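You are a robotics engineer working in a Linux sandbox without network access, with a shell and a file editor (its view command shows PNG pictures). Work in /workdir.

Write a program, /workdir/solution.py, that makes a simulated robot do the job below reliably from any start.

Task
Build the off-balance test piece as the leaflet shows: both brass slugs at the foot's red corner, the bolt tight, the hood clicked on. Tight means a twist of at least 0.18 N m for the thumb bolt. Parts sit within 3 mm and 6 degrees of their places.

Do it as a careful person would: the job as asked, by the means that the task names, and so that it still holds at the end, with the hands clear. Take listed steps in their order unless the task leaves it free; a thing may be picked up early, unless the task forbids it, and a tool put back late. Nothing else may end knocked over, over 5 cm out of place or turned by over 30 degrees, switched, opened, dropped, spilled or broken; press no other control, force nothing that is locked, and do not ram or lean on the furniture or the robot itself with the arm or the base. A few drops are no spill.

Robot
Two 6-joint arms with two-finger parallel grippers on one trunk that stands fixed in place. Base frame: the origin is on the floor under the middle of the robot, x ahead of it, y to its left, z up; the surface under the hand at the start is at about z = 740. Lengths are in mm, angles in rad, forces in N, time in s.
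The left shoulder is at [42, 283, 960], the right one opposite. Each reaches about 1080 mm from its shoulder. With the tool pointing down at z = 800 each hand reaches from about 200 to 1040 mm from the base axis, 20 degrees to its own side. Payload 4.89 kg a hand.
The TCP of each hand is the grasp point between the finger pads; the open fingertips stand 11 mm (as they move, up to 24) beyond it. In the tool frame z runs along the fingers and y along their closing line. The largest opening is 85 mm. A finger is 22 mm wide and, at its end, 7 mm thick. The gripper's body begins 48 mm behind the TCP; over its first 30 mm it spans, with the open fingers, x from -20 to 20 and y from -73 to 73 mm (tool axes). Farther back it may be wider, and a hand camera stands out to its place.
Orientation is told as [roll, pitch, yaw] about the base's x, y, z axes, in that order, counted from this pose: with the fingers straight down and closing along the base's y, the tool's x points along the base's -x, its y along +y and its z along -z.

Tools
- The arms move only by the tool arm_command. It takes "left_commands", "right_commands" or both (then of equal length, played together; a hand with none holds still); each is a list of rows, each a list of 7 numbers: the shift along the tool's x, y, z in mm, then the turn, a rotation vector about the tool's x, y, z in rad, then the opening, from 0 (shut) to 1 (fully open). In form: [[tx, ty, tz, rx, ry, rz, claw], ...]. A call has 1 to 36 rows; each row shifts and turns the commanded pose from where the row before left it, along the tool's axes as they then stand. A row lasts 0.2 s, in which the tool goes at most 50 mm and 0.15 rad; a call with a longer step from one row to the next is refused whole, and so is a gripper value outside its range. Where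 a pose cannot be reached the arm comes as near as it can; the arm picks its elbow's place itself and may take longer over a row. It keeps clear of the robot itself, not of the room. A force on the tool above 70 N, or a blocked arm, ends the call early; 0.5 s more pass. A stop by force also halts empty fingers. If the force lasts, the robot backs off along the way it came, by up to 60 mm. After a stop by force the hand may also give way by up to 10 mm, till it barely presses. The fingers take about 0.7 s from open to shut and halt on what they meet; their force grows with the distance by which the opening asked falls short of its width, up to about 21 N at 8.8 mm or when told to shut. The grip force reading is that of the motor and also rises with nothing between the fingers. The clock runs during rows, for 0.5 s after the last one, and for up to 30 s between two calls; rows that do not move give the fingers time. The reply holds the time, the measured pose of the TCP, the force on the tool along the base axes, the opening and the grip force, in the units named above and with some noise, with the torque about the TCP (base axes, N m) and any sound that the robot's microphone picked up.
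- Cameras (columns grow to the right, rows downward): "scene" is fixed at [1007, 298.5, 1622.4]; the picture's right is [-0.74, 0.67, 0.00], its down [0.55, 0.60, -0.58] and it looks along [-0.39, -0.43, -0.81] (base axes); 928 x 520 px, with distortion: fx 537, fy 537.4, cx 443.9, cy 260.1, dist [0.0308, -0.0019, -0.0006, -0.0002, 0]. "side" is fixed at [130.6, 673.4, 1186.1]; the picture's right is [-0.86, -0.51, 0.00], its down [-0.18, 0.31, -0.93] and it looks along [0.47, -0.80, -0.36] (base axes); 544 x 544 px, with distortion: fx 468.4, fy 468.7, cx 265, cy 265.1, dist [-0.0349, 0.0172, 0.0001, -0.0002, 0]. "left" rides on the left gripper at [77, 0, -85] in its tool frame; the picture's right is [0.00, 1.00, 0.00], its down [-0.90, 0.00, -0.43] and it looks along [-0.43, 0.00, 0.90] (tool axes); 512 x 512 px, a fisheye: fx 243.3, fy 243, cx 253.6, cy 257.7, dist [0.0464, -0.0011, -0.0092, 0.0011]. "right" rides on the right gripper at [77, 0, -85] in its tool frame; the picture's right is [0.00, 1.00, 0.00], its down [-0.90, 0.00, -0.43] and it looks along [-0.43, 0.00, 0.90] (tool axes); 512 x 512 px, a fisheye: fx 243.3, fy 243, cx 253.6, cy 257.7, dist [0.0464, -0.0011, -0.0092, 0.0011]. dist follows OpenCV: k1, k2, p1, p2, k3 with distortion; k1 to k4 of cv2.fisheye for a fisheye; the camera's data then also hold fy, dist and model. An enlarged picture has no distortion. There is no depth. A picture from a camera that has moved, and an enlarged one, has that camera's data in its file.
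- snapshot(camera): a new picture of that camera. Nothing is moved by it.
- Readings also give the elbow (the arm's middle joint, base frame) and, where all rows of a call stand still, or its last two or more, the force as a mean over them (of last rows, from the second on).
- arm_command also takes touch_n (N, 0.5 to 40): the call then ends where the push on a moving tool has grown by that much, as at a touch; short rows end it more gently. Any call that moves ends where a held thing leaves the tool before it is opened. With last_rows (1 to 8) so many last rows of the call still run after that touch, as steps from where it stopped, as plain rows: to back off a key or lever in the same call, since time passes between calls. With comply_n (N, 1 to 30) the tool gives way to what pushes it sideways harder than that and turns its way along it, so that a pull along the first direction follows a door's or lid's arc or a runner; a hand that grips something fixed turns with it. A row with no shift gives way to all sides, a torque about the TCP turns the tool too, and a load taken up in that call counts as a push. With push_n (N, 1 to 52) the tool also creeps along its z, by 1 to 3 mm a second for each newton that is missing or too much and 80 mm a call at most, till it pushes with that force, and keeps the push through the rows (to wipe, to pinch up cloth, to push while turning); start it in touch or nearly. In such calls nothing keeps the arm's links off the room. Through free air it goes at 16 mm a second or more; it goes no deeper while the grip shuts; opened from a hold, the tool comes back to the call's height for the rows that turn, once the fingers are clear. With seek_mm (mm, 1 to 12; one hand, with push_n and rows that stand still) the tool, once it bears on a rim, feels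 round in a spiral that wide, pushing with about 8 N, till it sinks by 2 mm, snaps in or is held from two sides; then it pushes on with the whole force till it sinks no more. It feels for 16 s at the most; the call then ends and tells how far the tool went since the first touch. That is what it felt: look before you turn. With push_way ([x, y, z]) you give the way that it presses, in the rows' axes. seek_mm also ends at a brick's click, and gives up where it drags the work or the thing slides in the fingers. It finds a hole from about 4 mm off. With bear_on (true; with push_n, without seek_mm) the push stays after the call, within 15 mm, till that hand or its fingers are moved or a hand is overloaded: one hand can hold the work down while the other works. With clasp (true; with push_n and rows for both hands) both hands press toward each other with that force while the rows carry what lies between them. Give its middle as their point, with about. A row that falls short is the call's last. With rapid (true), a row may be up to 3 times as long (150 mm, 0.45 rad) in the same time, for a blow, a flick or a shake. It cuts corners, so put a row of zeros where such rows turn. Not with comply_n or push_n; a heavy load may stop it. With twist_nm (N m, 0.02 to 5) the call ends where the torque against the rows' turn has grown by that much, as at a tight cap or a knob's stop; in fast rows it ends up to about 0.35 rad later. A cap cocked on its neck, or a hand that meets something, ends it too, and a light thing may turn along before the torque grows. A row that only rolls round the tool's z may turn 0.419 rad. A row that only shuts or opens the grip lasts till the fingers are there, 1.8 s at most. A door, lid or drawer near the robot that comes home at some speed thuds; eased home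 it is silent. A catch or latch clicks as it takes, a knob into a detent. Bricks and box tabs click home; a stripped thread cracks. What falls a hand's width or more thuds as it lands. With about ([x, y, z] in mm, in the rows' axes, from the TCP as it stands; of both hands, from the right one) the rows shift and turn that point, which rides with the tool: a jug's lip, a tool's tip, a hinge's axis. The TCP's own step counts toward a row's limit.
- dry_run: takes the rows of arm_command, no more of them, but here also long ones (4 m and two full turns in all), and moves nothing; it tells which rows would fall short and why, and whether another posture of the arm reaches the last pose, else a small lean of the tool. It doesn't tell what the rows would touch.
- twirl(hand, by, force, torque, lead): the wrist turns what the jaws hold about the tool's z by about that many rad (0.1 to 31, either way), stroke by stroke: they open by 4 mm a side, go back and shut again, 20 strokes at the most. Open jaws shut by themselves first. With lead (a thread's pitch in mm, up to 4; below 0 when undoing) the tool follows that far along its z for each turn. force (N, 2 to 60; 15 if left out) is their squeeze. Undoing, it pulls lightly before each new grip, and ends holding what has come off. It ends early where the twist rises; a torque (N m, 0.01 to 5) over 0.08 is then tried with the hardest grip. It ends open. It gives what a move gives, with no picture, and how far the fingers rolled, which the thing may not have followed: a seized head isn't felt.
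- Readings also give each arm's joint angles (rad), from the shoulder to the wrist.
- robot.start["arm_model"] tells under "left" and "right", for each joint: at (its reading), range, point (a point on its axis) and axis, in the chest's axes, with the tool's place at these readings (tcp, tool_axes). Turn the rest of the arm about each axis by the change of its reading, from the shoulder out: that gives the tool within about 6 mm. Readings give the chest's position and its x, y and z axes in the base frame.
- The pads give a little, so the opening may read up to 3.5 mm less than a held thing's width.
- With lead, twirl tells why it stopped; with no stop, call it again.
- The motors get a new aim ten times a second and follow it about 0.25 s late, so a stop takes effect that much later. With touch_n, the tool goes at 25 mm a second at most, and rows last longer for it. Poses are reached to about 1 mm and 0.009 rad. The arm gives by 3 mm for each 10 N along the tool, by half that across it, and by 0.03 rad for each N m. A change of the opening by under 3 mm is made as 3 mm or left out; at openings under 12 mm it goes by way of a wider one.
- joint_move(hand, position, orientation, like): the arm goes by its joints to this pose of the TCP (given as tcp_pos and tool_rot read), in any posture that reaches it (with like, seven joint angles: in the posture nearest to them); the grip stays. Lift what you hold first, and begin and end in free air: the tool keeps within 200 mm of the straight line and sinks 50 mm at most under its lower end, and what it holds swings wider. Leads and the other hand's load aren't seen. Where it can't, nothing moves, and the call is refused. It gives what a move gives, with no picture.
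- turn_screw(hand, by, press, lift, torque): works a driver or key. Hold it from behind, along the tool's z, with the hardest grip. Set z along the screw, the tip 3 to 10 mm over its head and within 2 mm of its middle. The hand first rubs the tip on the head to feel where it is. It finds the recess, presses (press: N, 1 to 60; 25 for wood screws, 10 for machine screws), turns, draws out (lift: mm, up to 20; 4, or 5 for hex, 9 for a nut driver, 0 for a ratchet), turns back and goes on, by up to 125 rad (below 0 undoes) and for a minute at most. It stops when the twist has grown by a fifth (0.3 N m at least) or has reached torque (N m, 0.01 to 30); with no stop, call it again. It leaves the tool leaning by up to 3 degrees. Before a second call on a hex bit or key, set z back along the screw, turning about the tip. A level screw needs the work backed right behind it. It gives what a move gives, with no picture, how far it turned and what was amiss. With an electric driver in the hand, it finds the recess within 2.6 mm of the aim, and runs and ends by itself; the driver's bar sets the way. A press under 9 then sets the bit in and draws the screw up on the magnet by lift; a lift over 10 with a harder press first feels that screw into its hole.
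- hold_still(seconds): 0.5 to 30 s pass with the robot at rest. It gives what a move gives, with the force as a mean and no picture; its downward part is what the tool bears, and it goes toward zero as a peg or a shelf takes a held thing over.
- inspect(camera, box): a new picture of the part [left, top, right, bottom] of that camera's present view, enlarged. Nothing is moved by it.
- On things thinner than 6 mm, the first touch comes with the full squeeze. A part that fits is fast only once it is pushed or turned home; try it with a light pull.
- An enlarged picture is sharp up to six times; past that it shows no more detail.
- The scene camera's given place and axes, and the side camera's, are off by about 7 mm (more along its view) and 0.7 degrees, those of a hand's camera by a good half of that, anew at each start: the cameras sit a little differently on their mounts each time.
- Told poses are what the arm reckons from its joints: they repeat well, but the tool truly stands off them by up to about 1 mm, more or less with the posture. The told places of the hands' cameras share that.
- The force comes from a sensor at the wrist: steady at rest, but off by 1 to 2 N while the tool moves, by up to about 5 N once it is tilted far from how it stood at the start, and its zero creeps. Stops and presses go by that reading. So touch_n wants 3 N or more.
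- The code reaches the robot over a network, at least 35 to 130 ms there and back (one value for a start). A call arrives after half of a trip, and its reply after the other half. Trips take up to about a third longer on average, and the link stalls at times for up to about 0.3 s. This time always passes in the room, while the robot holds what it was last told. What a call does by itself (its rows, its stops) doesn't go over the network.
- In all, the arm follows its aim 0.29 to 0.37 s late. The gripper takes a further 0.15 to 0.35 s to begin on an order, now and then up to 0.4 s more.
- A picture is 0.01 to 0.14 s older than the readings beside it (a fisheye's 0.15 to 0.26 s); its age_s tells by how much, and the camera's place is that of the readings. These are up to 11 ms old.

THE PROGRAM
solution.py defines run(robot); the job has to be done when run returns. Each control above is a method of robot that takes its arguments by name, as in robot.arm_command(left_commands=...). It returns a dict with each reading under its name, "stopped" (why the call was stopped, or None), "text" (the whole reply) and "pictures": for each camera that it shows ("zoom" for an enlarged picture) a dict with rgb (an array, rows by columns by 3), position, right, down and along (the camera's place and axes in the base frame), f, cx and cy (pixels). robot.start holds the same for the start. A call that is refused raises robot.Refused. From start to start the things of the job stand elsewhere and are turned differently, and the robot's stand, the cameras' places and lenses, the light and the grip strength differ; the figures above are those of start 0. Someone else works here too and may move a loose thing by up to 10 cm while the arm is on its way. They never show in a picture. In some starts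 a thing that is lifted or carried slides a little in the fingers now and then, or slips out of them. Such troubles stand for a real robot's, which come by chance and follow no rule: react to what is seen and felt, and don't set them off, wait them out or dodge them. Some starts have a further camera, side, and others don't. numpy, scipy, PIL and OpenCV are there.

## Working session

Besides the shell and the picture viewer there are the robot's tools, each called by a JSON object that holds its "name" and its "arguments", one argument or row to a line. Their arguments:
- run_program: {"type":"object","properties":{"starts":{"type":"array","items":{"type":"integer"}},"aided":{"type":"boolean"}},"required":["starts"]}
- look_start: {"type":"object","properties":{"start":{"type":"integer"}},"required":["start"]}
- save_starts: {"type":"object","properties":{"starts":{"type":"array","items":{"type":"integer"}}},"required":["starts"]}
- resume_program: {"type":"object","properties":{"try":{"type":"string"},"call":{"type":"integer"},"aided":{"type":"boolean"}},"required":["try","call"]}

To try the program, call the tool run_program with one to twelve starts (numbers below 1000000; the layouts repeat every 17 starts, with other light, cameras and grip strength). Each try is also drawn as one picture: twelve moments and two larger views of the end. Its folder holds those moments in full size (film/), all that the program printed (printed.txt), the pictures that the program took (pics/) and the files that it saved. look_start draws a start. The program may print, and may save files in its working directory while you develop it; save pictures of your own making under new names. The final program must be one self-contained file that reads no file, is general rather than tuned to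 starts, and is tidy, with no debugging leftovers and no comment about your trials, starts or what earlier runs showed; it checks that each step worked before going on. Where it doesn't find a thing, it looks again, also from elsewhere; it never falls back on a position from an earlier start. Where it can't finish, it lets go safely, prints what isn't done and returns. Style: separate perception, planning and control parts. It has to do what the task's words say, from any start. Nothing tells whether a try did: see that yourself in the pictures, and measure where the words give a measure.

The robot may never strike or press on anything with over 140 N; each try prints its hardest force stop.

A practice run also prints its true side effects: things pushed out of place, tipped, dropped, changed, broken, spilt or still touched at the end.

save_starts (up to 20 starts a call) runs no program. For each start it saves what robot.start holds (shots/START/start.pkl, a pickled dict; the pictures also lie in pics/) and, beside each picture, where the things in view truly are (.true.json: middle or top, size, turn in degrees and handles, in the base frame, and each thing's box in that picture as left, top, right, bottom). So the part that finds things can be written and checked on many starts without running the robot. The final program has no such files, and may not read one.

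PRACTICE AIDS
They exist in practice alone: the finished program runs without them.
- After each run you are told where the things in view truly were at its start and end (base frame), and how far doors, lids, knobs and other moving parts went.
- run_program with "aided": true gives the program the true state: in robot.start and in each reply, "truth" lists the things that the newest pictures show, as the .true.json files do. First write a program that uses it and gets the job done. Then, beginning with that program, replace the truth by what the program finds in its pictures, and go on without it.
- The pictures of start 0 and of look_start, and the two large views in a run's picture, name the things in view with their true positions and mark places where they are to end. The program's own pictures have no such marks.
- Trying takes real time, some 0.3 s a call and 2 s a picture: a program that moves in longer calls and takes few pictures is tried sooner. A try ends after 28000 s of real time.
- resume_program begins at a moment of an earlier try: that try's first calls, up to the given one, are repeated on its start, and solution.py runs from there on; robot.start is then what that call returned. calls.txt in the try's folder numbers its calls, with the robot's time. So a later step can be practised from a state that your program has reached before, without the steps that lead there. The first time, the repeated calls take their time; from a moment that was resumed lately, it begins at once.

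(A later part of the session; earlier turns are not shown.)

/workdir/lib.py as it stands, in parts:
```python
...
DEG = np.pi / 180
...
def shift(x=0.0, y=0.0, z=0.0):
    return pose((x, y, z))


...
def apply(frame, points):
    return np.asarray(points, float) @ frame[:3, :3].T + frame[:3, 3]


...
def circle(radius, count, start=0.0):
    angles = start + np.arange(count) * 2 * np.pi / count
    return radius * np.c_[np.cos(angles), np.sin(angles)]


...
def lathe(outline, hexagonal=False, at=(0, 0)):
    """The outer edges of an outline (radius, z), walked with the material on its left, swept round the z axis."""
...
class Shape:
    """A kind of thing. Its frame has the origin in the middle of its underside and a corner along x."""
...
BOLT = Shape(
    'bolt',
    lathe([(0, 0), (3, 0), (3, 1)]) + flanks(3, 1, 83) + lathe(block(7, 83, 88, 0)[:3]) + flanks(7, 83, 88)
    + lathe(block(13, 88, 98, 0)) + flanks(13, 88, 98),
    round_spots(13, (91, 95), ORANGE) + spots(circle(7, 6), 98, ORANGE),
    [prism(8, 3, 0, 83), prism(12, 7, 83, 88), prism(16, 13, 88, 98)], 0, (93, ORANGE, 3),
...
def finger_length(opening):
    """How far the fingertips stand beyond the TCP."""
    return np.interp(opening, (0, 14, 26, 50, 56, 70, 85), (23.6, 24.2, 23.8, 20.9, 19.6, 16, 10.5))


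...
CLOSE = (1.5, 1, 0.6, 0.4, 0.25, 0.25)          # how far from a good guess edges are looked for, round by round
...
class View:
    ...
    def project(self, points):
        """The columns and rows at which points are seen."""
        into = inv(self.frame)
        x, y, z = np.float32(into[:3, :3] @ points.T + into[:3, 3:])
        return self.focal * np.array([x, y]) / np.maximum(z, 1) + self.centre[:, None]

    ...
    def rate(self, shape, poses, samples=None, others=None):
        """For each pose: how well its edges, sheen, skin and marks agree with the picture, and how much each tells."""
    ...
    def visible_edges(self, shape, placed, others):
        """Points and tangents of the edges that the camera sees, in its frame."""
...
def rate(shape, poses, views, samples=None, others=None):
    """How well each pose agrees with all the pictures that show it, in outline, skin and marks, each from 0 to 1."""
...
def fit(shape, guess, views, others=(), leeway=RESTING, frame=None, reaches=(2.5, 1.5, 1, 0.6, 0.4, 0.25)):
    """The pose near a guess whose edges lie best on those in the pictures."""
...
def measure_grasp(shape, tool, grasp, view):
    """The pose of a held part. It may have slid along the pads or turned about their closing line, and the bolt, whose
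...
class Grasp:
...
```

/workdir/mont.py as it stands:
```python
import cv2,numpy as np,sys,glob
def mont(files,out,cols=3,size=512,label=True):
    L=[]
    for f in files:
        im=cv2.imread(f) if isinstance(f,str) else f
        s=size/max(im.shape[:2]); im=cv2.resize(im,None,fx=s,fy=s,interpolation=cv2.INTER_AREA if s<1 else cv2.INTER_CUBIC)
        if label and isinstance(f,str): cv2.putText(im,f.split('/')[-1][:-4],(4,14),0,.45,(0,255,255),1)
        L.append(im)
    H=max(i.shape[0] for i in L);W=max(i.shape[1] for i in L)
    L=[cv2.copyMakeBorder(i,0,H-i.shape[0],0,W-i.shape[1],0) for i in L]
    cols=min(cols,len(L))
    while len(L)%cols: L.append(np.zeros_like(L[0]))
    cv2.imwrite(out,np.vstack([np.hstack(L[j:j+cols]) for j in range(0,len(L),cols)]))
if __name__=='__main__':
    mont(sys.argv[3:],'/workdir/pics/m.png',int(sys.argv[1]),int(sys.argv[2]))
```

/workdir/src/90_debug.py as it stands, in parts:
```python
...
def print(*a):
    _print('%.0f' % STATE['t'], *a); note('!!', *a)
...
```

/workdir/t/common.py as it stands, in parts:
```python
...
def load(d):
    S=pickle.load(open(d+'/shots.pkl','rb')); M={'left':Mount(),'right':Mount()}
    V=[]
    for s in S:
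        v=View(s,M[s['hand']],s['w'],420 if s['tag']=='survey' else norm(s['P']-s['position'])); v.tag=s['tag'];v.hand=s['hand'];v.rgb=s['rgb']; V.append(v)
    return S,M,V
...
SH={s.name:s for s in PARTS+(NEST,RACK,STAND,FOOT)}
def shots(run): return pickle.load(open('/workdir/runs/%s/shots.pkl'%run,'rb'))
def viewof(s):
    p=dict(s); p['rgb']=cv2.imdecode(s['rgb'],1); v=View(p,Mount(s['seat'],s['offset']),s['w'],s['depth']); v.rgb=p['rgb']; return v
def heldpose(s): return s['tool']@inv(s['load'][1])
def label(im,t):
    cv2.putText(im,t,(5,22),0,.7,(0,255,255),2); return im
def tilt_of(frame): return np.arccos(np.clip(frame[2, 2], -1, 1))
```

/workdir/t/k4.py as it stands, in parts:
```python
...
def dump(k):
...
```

```bash
cd /workdir && awk '$1>570 && $1<1070' runs/017_start80/log.txt | grep -vE "^ *[0-9.]+ +[lr] " | cut -c1-170 | head -70
```

```text
 572.6 INJECT drop at row 5 of 16
 576.7 !! injected drop of the bolt
 585.1   shot 65 look_round
 590.6   shot 66 look_round
 596.1   shot 67 look_round
 596.1 STOCK missing [] bol[ 829 -399  749]84 hoo[ 402 -191  754]0
 596.1 PLAN bolt [ 829.3 -399.4  748.8] right final w 26 tilts 24 60 q7 [-21.7  17.6]
 606.9   shot 68 look_closely
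 606.9 REFINE bolt 0.44 [ 4.8  6.  -0.  -0.  -0.  -3.6] tilt 83.5
 606.9 TRUE [ 832.2 -395.8  748.8] [([831.0, -397.0, 748.0], -137.0, 83)]
 606.9 PLAN bolt [ 832.2 -395.8  748.8] right final w 26 tilts 24 60 q7 [-24.8  17.6]
 617.9   shot 69 hover
 617.9 INHAND bolt [-5.6 -1.5  8.1  0.5 -6.1 -0.8] edges 0.65
 617.9 GOAL [ 0.1 -1.  -0.   0.   0.  -0.9]
 648.1 LOWER False [ 0.5 -1.5 78.6  0.  -0.1 -0.4]
 650.5   shot 70 hover
 650.5 INHAND bolt [ 0.   0.1 -0.8 -0.  -0.   0. ] edges 0.61
 650.5 GOAL [-0.3 -1.2 -0.   0.   0.  -0.7]
 680.7 LOWER False [ 1.4 -1.5 78.3  0.1 -0.1 -0. ]
 683.0   shot 71 hover
 683.0 INHAND bolt [ 0.1  0.3 -0.1 -0.1  0.1  0.1] edges 0.65
 683.0 GOAL [-0.4 -1.3 -0.   0.   0.  -0.5]
 713.5 LOWER False [ 0.9 -1.3 77.4  0.3 -0.1  0.1]
 713.5 !! the bolt does not go into its place
 719.8   shot 72 hover
 719.8 INHAND bolt [-0.   1.7 -2.6 -0.6 -0.1  0.9] edges 0.50
 719.8 GOAL [0. 0. 0. 0. 0. 0.]
 724.4 LOWER True [ 0.6 -0.3  2.9  0.2 -0.3  0.1]
 727.2 PLAN bolt [ 832.2 -395.8  748.8] right final w 26 tilts 24 60 q7 [-24.8  17.6]
 729.6   shot 73 look_closely
 729.6 REFINE bolt 0.55 [-3.4  3.6 -0.  -0.  -0.  -0. ] tilt 83.5
 729.6 TRUE [ 828.7 -392.1  748.8] [([828.0, -393.0, 748.0], -137.0, 83)]
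 729.6 PLAN bolt [ 828.7 -392.1  748.8] right final w 26 tilts 23 60 q7 [-25.   17.6]
 740.8   shot 74 hover
 740.8 INHAND bolt [-5.7 -1.6  8.6  0.5 -6.2 -0.8] edges 0.64
 740.8 GOAL [-0.5 -1.2 -0.   0.   0.  -0.5]
 770.5 LOWER False [ 0.3 -1.  78.4  0.1 -0.1  0.1]
 772.8   shot 75 hover
 772.8 INHAND bolt [ 0.1 -0.1 -0.8  0.  -0.  -0.1] edges 0.65
 772.8 GOAL [-0.8 -1.1 -0.   0.   0.  -0.5]
 802.8 LOWER False [ 1.1 -1.6 78.  -0.  -0.1  0.1]
 805.1   shot 76 hover
 805.1 INHAND bolt [ 0.   0.3 -0.8 -0.1 -0.   0.1] edges 0.67
 805.1 GOAL [-0.8 -1.1 -0.   0.   0.  -0.3]
 835.2 LOWER False [ 0.6 -1.  77.5  0.2  0.1 -0. ]
 835.2 !! the bolt does not go into its place
 841.5   shot 77 hover
 841.5 INHAND bolt [ 0.1  1.5 -1.9 -0.6  0.   0.8] edges 0.52
 841.5 GOAL [ 0.  0.  0. -0. -0. -0.]
 846.2 LOWER True [-0.1  0.   2.5  0.1 -0.3 -0. ]
 848.8 PLAN bolt [ 828.7 -392.1  748.8] right final w 26 tilts 23 60 q7 [-25.   17.6]
 851.2   shot 78 look_closely
 851.2 REFINE bolt 0.55 [-4.5  4.  -0.  -0.  -0.   0.5] tilt 83.5
 851.2 TRUE [ 824.5 -387.9  748.8] [([824.0, -389.0, 748.0], -137.0, 83)]
 851.2 PLAN bolt [ 824.5 -387.9  748.8] right final w 26 tilts 23 60 q7 [-24.8  17.6]
 862.4   shot 79 hover
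 862.4 INHAND bolt [-5.4 -1.4  9.   0.5 -5.9 -0.7] edges 0.69
 862.4 GOAL [-1.1 -1.3 -0.   0.   0.  -0.3]
 892.7 LOWER False [ 0.8 -1.4 78.1  0.   0.1  0.2]
 895.0   shot 80 hover
 895.0 INHAND bolt [ 0.1  0.9 -0.9 -0.4  0.1  0.5] edges 0.66
 895.0 GOAL [-1.1 -1.  -0.   0.   0.  -0.2]
 925.4 LOWER False [ 0.6 -0.6 77.8  0.3 -0.   0.1]
 927.7   shot 81 hover
 927.7 INHAND bolt [-3.3  1.   1.8 -0.4 -2.2  0.6] edges 0.66
 927.7 GOAL [-1.1 -0.8 -0.   0.   0.  -0.2]
 958.0 LOWER False [ 1.2 -1.3 77.2 -0.  -0.1 -0.1]
 958.0 !! the bolt does not go into its place
 964.4   shot 82 hover
 964.4 INHAND bolt [ 2.2 -0.3 -3.3  0.1  2.1 -0.1] edges 0.53
```

```bash
cd /workdir && awk '$1>606 && $1<652' runs/017_start80/log.txt | cut -c1-170 | head -42; awk '$1>964 && $1<1002' runs/017_start80/log.txt | grep -vE "^ *[0-9.]+ +[lr] " | cut -c1-170; cat > t/l1.py <<'E'
from common import *
run=sys.argv[1]; S=shots(run); ims=[]
for i in map(int,sys.argv[2:]):
    s=S[i]; v=viewof(s); sh=SH[s['load'][0]]; g=Grasp(s['load'][1],s['load'][2]); p=measure_grasp(sh,s['tool'],g,v)
    print(i,p[:3,3],tilt_of(p)/DEG,[t['centre'] for t in s['truth'] if t['name']=='thumb bolt'],apply(p,sh.middle),[(t['yaw'],t['tilt']) for t in s['truth'] if t['name']=='thumb bolt'])
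    im=cv2.resize(v.rgb[...,::-1],None,fx=1.6,fy=1.6,interpolation=cv2.INTER_CUBIC)
    P,_=v.visible_edges(sh,p,())
    for u in v.focal*P[:,:2]/P[:,2:]+v.centre: cv2.circle(im,tuple(int(round(x)) for x in (u+.5)*1.6-.5),1,(255,0,255),-1)
    ims.append(im)
cv2.imwrite('pics/m.png',np.hstack(ims))
E
python t/l1.py 017_start80 69 74
```

```text
 606.9     r 27  [ 870.7 -430.3  817.3] F [1.3, 0.6, -0.1] Tz 0.06 w 39.6  
 606.9   shot 68 look_closely
 606.9 REFINE bolt 0.44 [ 4.8  6.  -0.  -0.  -0.  -3.6] tilt 83.5
 606.9 TRUE [ 832.2 -395.8  748.8] [([831.0, -397.0, 748.0], -137.0, 83)]
 606.9 PLAN bolt [ 832.2 -395.8  748.8] right final w 26 tilts 24 60 q7 [-24.8  17.6]
 610.4     r 11 {'touch_n': 5} [ 870.6 -429.3  771.8] F [1.2, 0.6, -0.1] Tz 0.04 w 39.2  
 611.8     r 1  [ 870.6 -429.4  771.8] F [1.3, 0.3, 0.1] Tz 0.02 w 25.6  
 617.9     r 26  [534.3 -62.3 973.1] F [0.0, -0.5, -1.3] Tz 0.1 w 25.6  
 617.9   shot 69 hover
 617.9 INHAND bolt [-5.6 -1.5  8.1  0.5 -6.1 -0.8] edges 0.65
 617.9 GOAL [ 0.1 -1.  -0.   0.   0.  -0.9]
 620.1     r 3  [534.1 -63.  975.5] F [-0.6, -0.5, -1.4] Tz 0.03 w 25.6  
 622.6     r 36 {'touch_n': 4} [533.9 -63.3 959.5] F [0.2, -0.5, -0.3] Tz 0.09 w 25.6 row 9 (right TOUCH 
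 624.0     r 3  [533.9 -63.2 962.4] F [-0.1, -0.7, -1.3] Tz 0.09 w 25.6  
 625.4     r 3  [535.7 -62.6 962.2] F [-0.4, -0.4, -1.0] Tz 0.07 w 25.6  
 626.9     r 34 {'touch_n': 4} [535.8 -62.5 959.5] F [0.0, -0.2, -0.2] Tz 0.07 w 25.6 row 4 (right TOUCH 
 628.3     r 3  [535.8 -62.6 962.3] F [-0.2, -0.7, -1.5] Tz 0.08 w 25.6  
 629.7     r 3  [534.8 -62.2 962.4] F [-0.3, -0.2, -1.6] Tz 0.04 w 25.6  
 631.2     r 34 {'touch_n': 4} [534.8 -61.2 959.4] F [0.0, 0.1, -0.3] Tz 0.03 w 25.6 row 4 (right TOUCH 
 632.6     r 3  [534.6 -61.2 962.4] F [-0.3, -0.3, -1.8] Tz 0.06 w 25.6  
 634.0     r 3  [533.7 -62.3 962.1] F [0.0, -0.3, -1.2] Tz 0.06 w 25.6  
 635.5     r 34 {'touch_n': 4} [533.5 -62.1 959.1] F [0.2, 0.0, -0.5] Tz 0.07 w 25.6 row 4 (right TOUCH 
 636.9     r 3  [533.5 -62.  962.3] F [0.0, -0.5, -1.7] Tz 0.1 w 25.6  
 638.3     r 3  [532.3 -62.9 961.8] F [0.0, -0.2, -1.0] Tz 0.04 w 25.6  
 639.7     r 34 {'touch_n': 4} [532.7 -63.  959.3] F [-0.4, -0.4, -0.3] Tz 0.03 w 25.6 row 4 (right TOUCH 
 641.1     r 3  [532.7 -63.  962.1] F [-0.3, -0.6, -1.2] Tz 0.06 w 25.6  
 642.5     r 3  [533.6 -64.1 961.9] F [-0.4, 0.0, -1.3] Tz 0.02 w 25.6  
 644.0     r 34 {'touch_n': 4} [533.7 -64.2 958.9] F [0.1, -0.3, 0.0] Tz 0.08 w 25.6 row 4 (right TOUCH 
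 645.4     r 3  [533.6 -64.3 962.1] F [-0.3, -0.3, -1.3] Tz 0.05 w 25.6  
 646.8     r 3  [534.5 -64.4 962. ] F [-0.1, -0.4, -1.1] Tz 0.07 w 25.6  
 648.1     r 34 {'touch_n': 4} [534.4 -64.5 959.2] F [0.0, -0.2, 0.0] Tz 0.05 w 25.6 row 4 (right TOUCH 
 648.1 LOWER False [ 0.5 -1.5 78.6  0.  -0.1 -0.4]
 650.5     r 7  [534.2 -62.3 973.5] F [-0.2, -0.6, -1.0] Tz 0.08 w 25.6  
 650.5   shot 70 hover
 650.5 INHAND bolt [ 0.   0.1 -0.8 -0.  -0.   0. ] edges 0.61
 650.5 GOAL [-0.3 -1.2 -0.   0.   0.  -0.7]
 964.4   shot 82 hover
 964.4 INHAND bolt [ 2.2 -0.3 -3.3  0.1  2.1 -0.1] edges 0.53
 964.4 GOAL [ 0.  0.  0. -0.  0.  0.]
 969.5 LOWER True [ 0.3 -0.1  0.8  0.  -0.  -0.1]
 972.5 PLAN bolt [ 824.5 -387.9  748.8] right final w 26 tilts 23 60 q7 [-24.8  17.6]
 974.9   shot 83 look_closely
 974.9 REFINE bolt 0.51 [-4.   4.8 -0.  -0.  -0.  -0. ] tilt 83.5
 974.9 TRUE [ 820.5 -383.1  748.8] [([820.0, -384.0, 748.0], -136.0, 83)]
 974.9 PLAN bolt [ 820.5 -383.1  748.8] right final w 26 tilts 23 60 q7 [-25.1  17.6]
 986.3   shot 84 hover
 986.3 INHAND bolt [-0.3 -1.4  1.8  0.4 -0.4 -0.7] edges 0.67
 986.3 GOAL [-1.2 -1.  -0.   0.   0.  -0.1]
 998.1 LOWER True [-0.6  0.2  0.5 -0.1 -0.1 -0.5]
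1001.1   shot 85 confirm
1001.1 SITS True bolt 0.46 [ 46.  98. 100.] [-0.5 -0.  -0.2 -0.   0.1 -0.2]
69 [553.7  -43.15 871.8 ] 6.211804516124589 [[547.0, -50.0, 920.0]] [549.56 -46.45 920.51] [(-88.0, 0)]
74 [554.45 -41.83 869.31] 6.307469893834772 [[547.0, -48.0, 917.0]] [550.01 -44.87 918.01] [(-90.0, 1)]
```

View /workdir/pics/m.png

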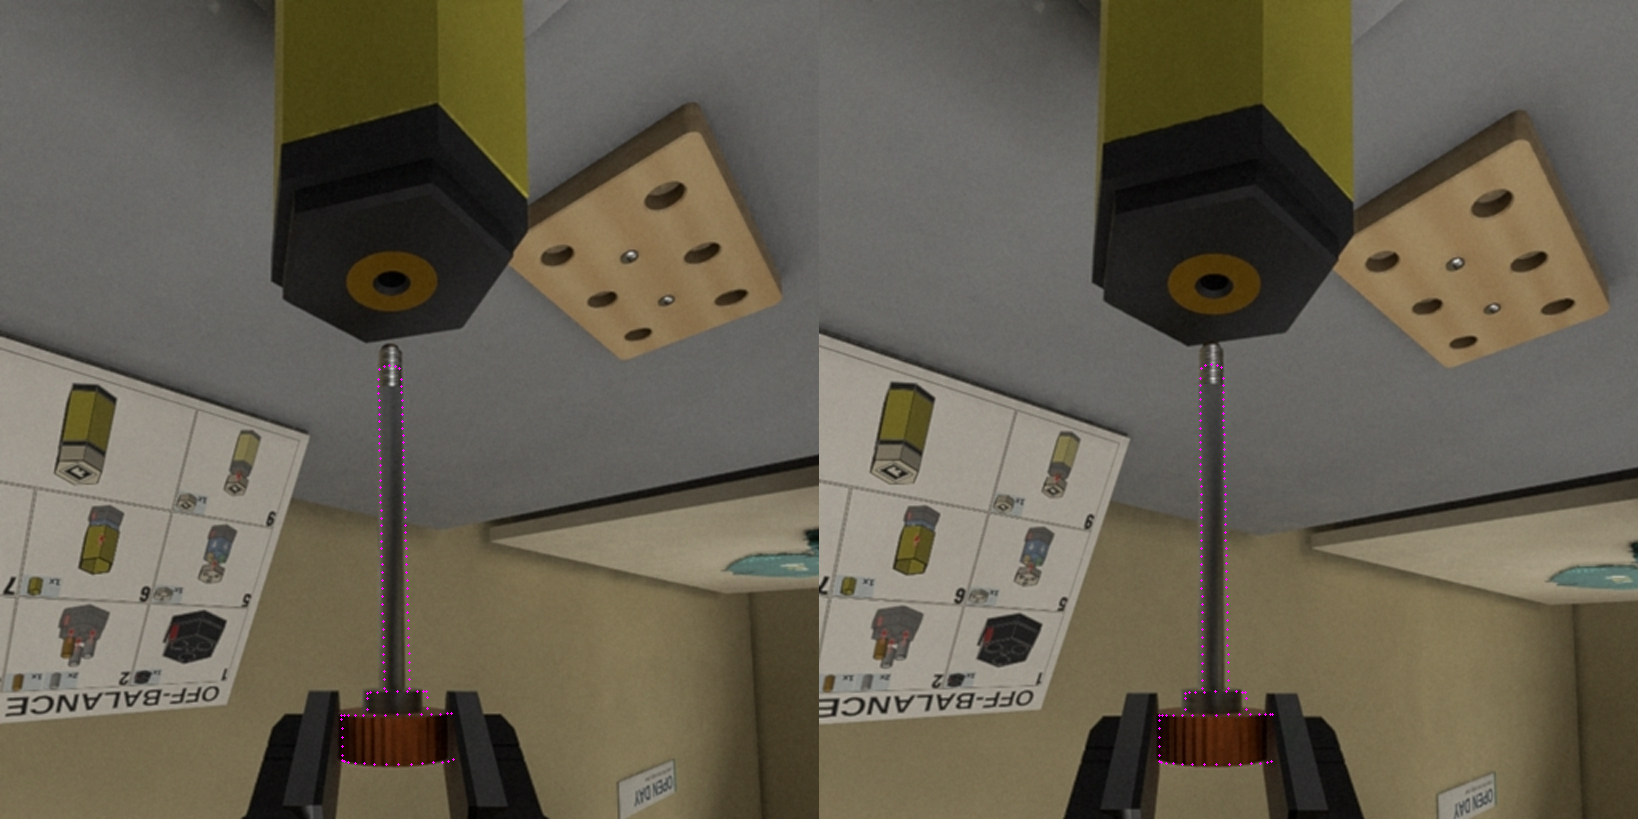

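```bash
cd /workdir && cat > t/l2.py <<'E'
from common import *
B=[]
for d in sorted(glob.glob('/workdir/runs/01[3457]_start*')):
    if not glob.glob(d+'/shots.pkl'): continue
    S=shots(d.split('/')[-1])
    for i,s in enumerate(S):
        if s['tag']=='hover' and s['load'] and s['load'][0]=='bolt':
            first=S[i-1]['tag']!='hover'
            t=[t for t in s['truth'] or [] if t['name']=='thumb bolt']
            B.append(dict(s,run=d[-2:],i=i,first=first,bolt=t[0] if t else None,truth=None))
pickle.dump(B,open('t/bolts.pkl','wb')); ims=[]
print(len(B),sum(b['first'] for b in B))
for s in B:
    if not s['first'] or tilt_of(heldpose(s))>.1: continue
    v=viewof(s); u=v.project(heldpose(s)[None,:3,3])[:,0]+(0,10)
    ims.append(label(cv2.resize(cv2.getRectSubPix(v.rgb[...,::-1].copy(),(44,64),tuple(map(float,u))),None,fx=3.6,fy=3.6,interpolation=cv2.INTER_CUBIC),s['run']))
ims=ims[:40]; ims+=[ims[0]*0]*(-len(ims)%10)
cv2.imwrite('pics/m.png',np.vstack([np.hstack(ims[k:k+10]) for k in range(0,len(ims),10)]))
E
python t/l2.py; grep -h "INHAND bolt" runs/01[3457]*/log.txt | sed -E 's/.*\[(.*)\].*/\1/' | awk '{printf "%s/%s ",$3,$5}'
```

```text
64 48
2.2/-0.1 -2.3/1.8 0./-0.2 -0.4/0.2 2.2/-0.3 0.1/0. 2.1/-0.3 0.1/-0.1 -0.2/0. 0.8/0.3 0./0.2 0.8/-0. 2.5/-0.3 1.8/0.2 -0.8/0.1 -0.4/0.4 -8.3/5.9 2.1/-0.1 -0.1/0.1 0.3/-0. 3./-0.3 -0.2/0.3 0.4/0. 1./0.1 0.3/0. -0.3/0. 2.9/0. 0.9/0.1 2.8/-0. -0.3/0.3 0.6/0. 2.2/-0.2 0.4/0.2 0./-0.1 -0.9/-0. -1.9/2.3 -0.5/0.1 5.5/0.3 2.1/-0. 3./-0.2 2.4/0.3 0.5/-0.3 2./-0.1 0.8/0. -0.3/0.3 2.2/-0.3 4.9/-2. 1.1/0.2 2.3/-0.2 8.1/-6.1 -0.8/-0. -0.1/0.1 -2.6/-0.1 8.6/-6.2 -0.8/-0. -0.8/-0. -1.9/0. 9./-5.9 -0.9/0.1 1.8/-2.2 -3.3/2.1 1.8/-0.4 0.8/-0.4 2./-0.2 
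```

View /workdir/pics/m.png

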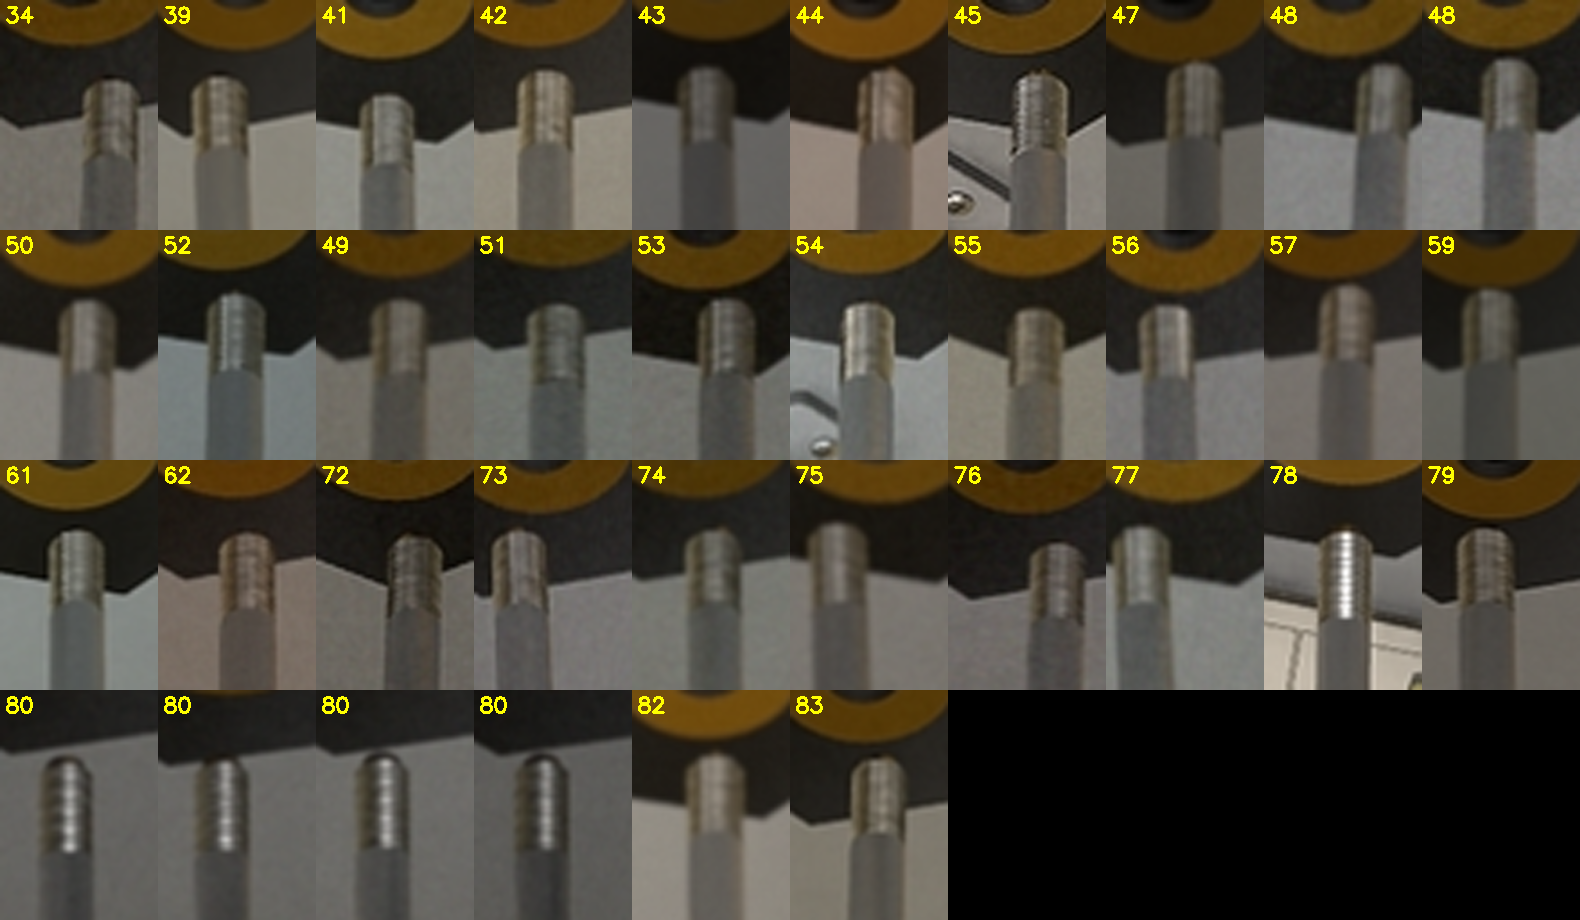

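```bash
cd /workdir && cat > t/l3.py <<'E'
from common import *
B=pickle.load(open('t/bolts.pkl','rb'))
def part(rows): return Shape('x',rows,BOLT.skin,BOLT.solids,0,BOLT.clue)
E=BOLT.edges; fl=abs(E[:,5])>.9
groups={'tip':E[E[:,2]<.5],'thr':E[fl&(E[:,2]<12)],'shank':E[fl&(E[:,2]>12)&(E[:,2]<83)],'headfl':E[fl&(E[:,2]>83)],'rings':E[~fl&(E[:,2]>80)]}
print({k:len(g) for k,g in groups.items()})
for s in B:
    if s['run']=='80' and s['first']:
        v=viewof(s); g=Grasp(s['load'][1],s['load'][2]); p=measure_grasp(BOLT,s['tool'],g,v); n=heldpose(s)
        fr=s['tool']@shift(z=finger_length(26)-6); q=fit(BOLT,n,[v],(),(0.8,.3,1.5,.01,.01,.01),fr,(2.5,)+CLOSE)
        for name,x in (('nominal',n),('fit nominal',q),('measured',p)): print(s['i'],name,(inv(n)@x)[:3,3],{k:round(float(v.rate(part(r),x[None])[0][0,0]),2) for k,r in groups.items()},v.rate(BOLT,x[None],150)[0][0,0])
prof=[]
for s in B[::3]:
    if tilt_of(heldpose(s))>.1 or s['run']=='80': continue
    v=viewof(s); p=measure_grasp(BOLT,s['tool'],Grasp(s['load'][1],s['load'][2]),v)
    ring=part(np.float32(lathe([(3,-1),(3,0),(2.9,1)])))
    prof.append(v.rate(ring,np.array([p@shift(z=z) for z in np.arange(-2,16,.5)]))[0][0])
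print(np.c_[np.arange(-2,16,.5),np.mean(prof,0)].T)
E
python t/l3.py
```

```text
{'tip': 12, 'thr': 10, 'shank': 70, 'headfl': 14, 'rings': 82}
69 nominal [-0.  0.  0.] {'tip': 0.26, 'thr': 0.54, 'shank': 0.49, 'headfl': 0.25, 'rings': 0.3} 0.4228675
69 fit nominal [-0.52  0.67 -0.41] {'tip': 0.31, 'thr': 0.75, 'shank': 0.64, 'headfl': 0.24, 'rings': 0.39} 0.54106885
69 measured [-9.84  1.51  0.78] {'tip': -0.54, 'thr': 0.86, 'shank': 0.73, 'headfl': 0.26, 'rings': 0.63} 0.6542413
74 nominal [ 0. -0.  0.] {'tip': 0.35, 'thr': 0.54, 'shank': 0.53, 'headfl': 0.1, 'rings': 0.32} 0.43769762
74 fit nominal [-0.52  0.36 -0.62] {'tip': 0.2, 'thr': 0.66, 'shank': 0.57, 'headfl': 0.19, 'rings': 0.42} 0.4990244
74 measured [-10.29   1.56   0.67] {'tip': -0.52, 'thr': 0.89, 'shank': 0.69, 'headfl': 0.15, 'rings': 0.65} 0.62670726
79 nominal [ 0.  0. -0.] {'tip': 0.31, 'thr': 0.59, 'shank': 0.54, 'headfl': 0.07, 'rings': 0.15} 0.40178612
79 fit nominal [-0.71  0.52 -0.82] {'tip': 0.33, 'thr': 0.77, 'shank': 0.66, 'headfl': 0.27, 'rings': 0.38} 0.5473923
79 measured [-10.49   1.41   0.26] {'tip': -0.53, 'thr': 0.93, 'shank': 0.76, 'headfl': 0.26, 'rings': 0.68} 0.68901044
84 nominal [0. 0. 0.] {'tip': 0.3, 'thr': 0.75, 'shank': 0.59, 'headfl': 0.17, 'rings': 0.29} 0.4837258
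84 fit nominal [-0.79  0.56 -0.67] {'tip': 0.23, 'thr': 0.87, 'shank': 0.73, 'headfl': 0.34, 'rings': 0.42} 0.61326927
84 measured [-1.71  1.35 -0.65] {'tip': 0.18, 'thr': 0.93, 'shank': 0.76, 'headfl': 0.37, 'rings': 0.41} 0.6244056
[[-2.   -1.5  -1.   -0.5   0.    0.5   1.    1.5   2.    2.5   3.    3.5   4.    4.5   5.    5.5   6.    6.5   7.    7.5   8.    8.5   9.    9.5  10.   10.5  11.
  11.5  12.   12.5  13.   13.5  14.   14.5  15.   15.5 ]
 [ 0.17  0.25  0.33  0.4   0.47  0.52  0.53  0.5   0.44  0.35  0.25  0.16  0.09  0.03 -0.01 -0.05 -0.08 -0.09 -0.1  -0.09 -0.06 -0.02  0.01  0.05  0.08  0.1   0.12
   0.13  0.13  0.13  0.13  0.13  0.13  0.12  0.12  0.12]]
```

```bash
cd /workdir && ls && wc -l src/* && cat build.sh
```

```text
build.sh
exp
lib.py
mont.py
pics
runs
shots
shots.sh
solution.py
src
src_014
src_015
start0
t
tools_truth.py
   20 src/00_head.py
   97 src/10_geometry.py
  254 src/20_models.py
  613 src/30_perception.py
  273 src/40_planning.py
  148 src/50_control.py
  337 src/60_job.py
   94 src/90_debug.py
 1836 total
#!/bin/bash
# build.sh [debug] : concatenates src into solution.py
cd /workdir; cat src/[0-8]*.py > lib.py
if [ "$1" = debug ]; then cat lib.py src/90_debug.py > solution.py; elif [ -n "$1" ] && [ "$1" != lib ]; then cat lib.py src/90_debug.py $1 > solution.py; elif [ "$1" != lib ]; then cp lib.py solution.py; fi
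```

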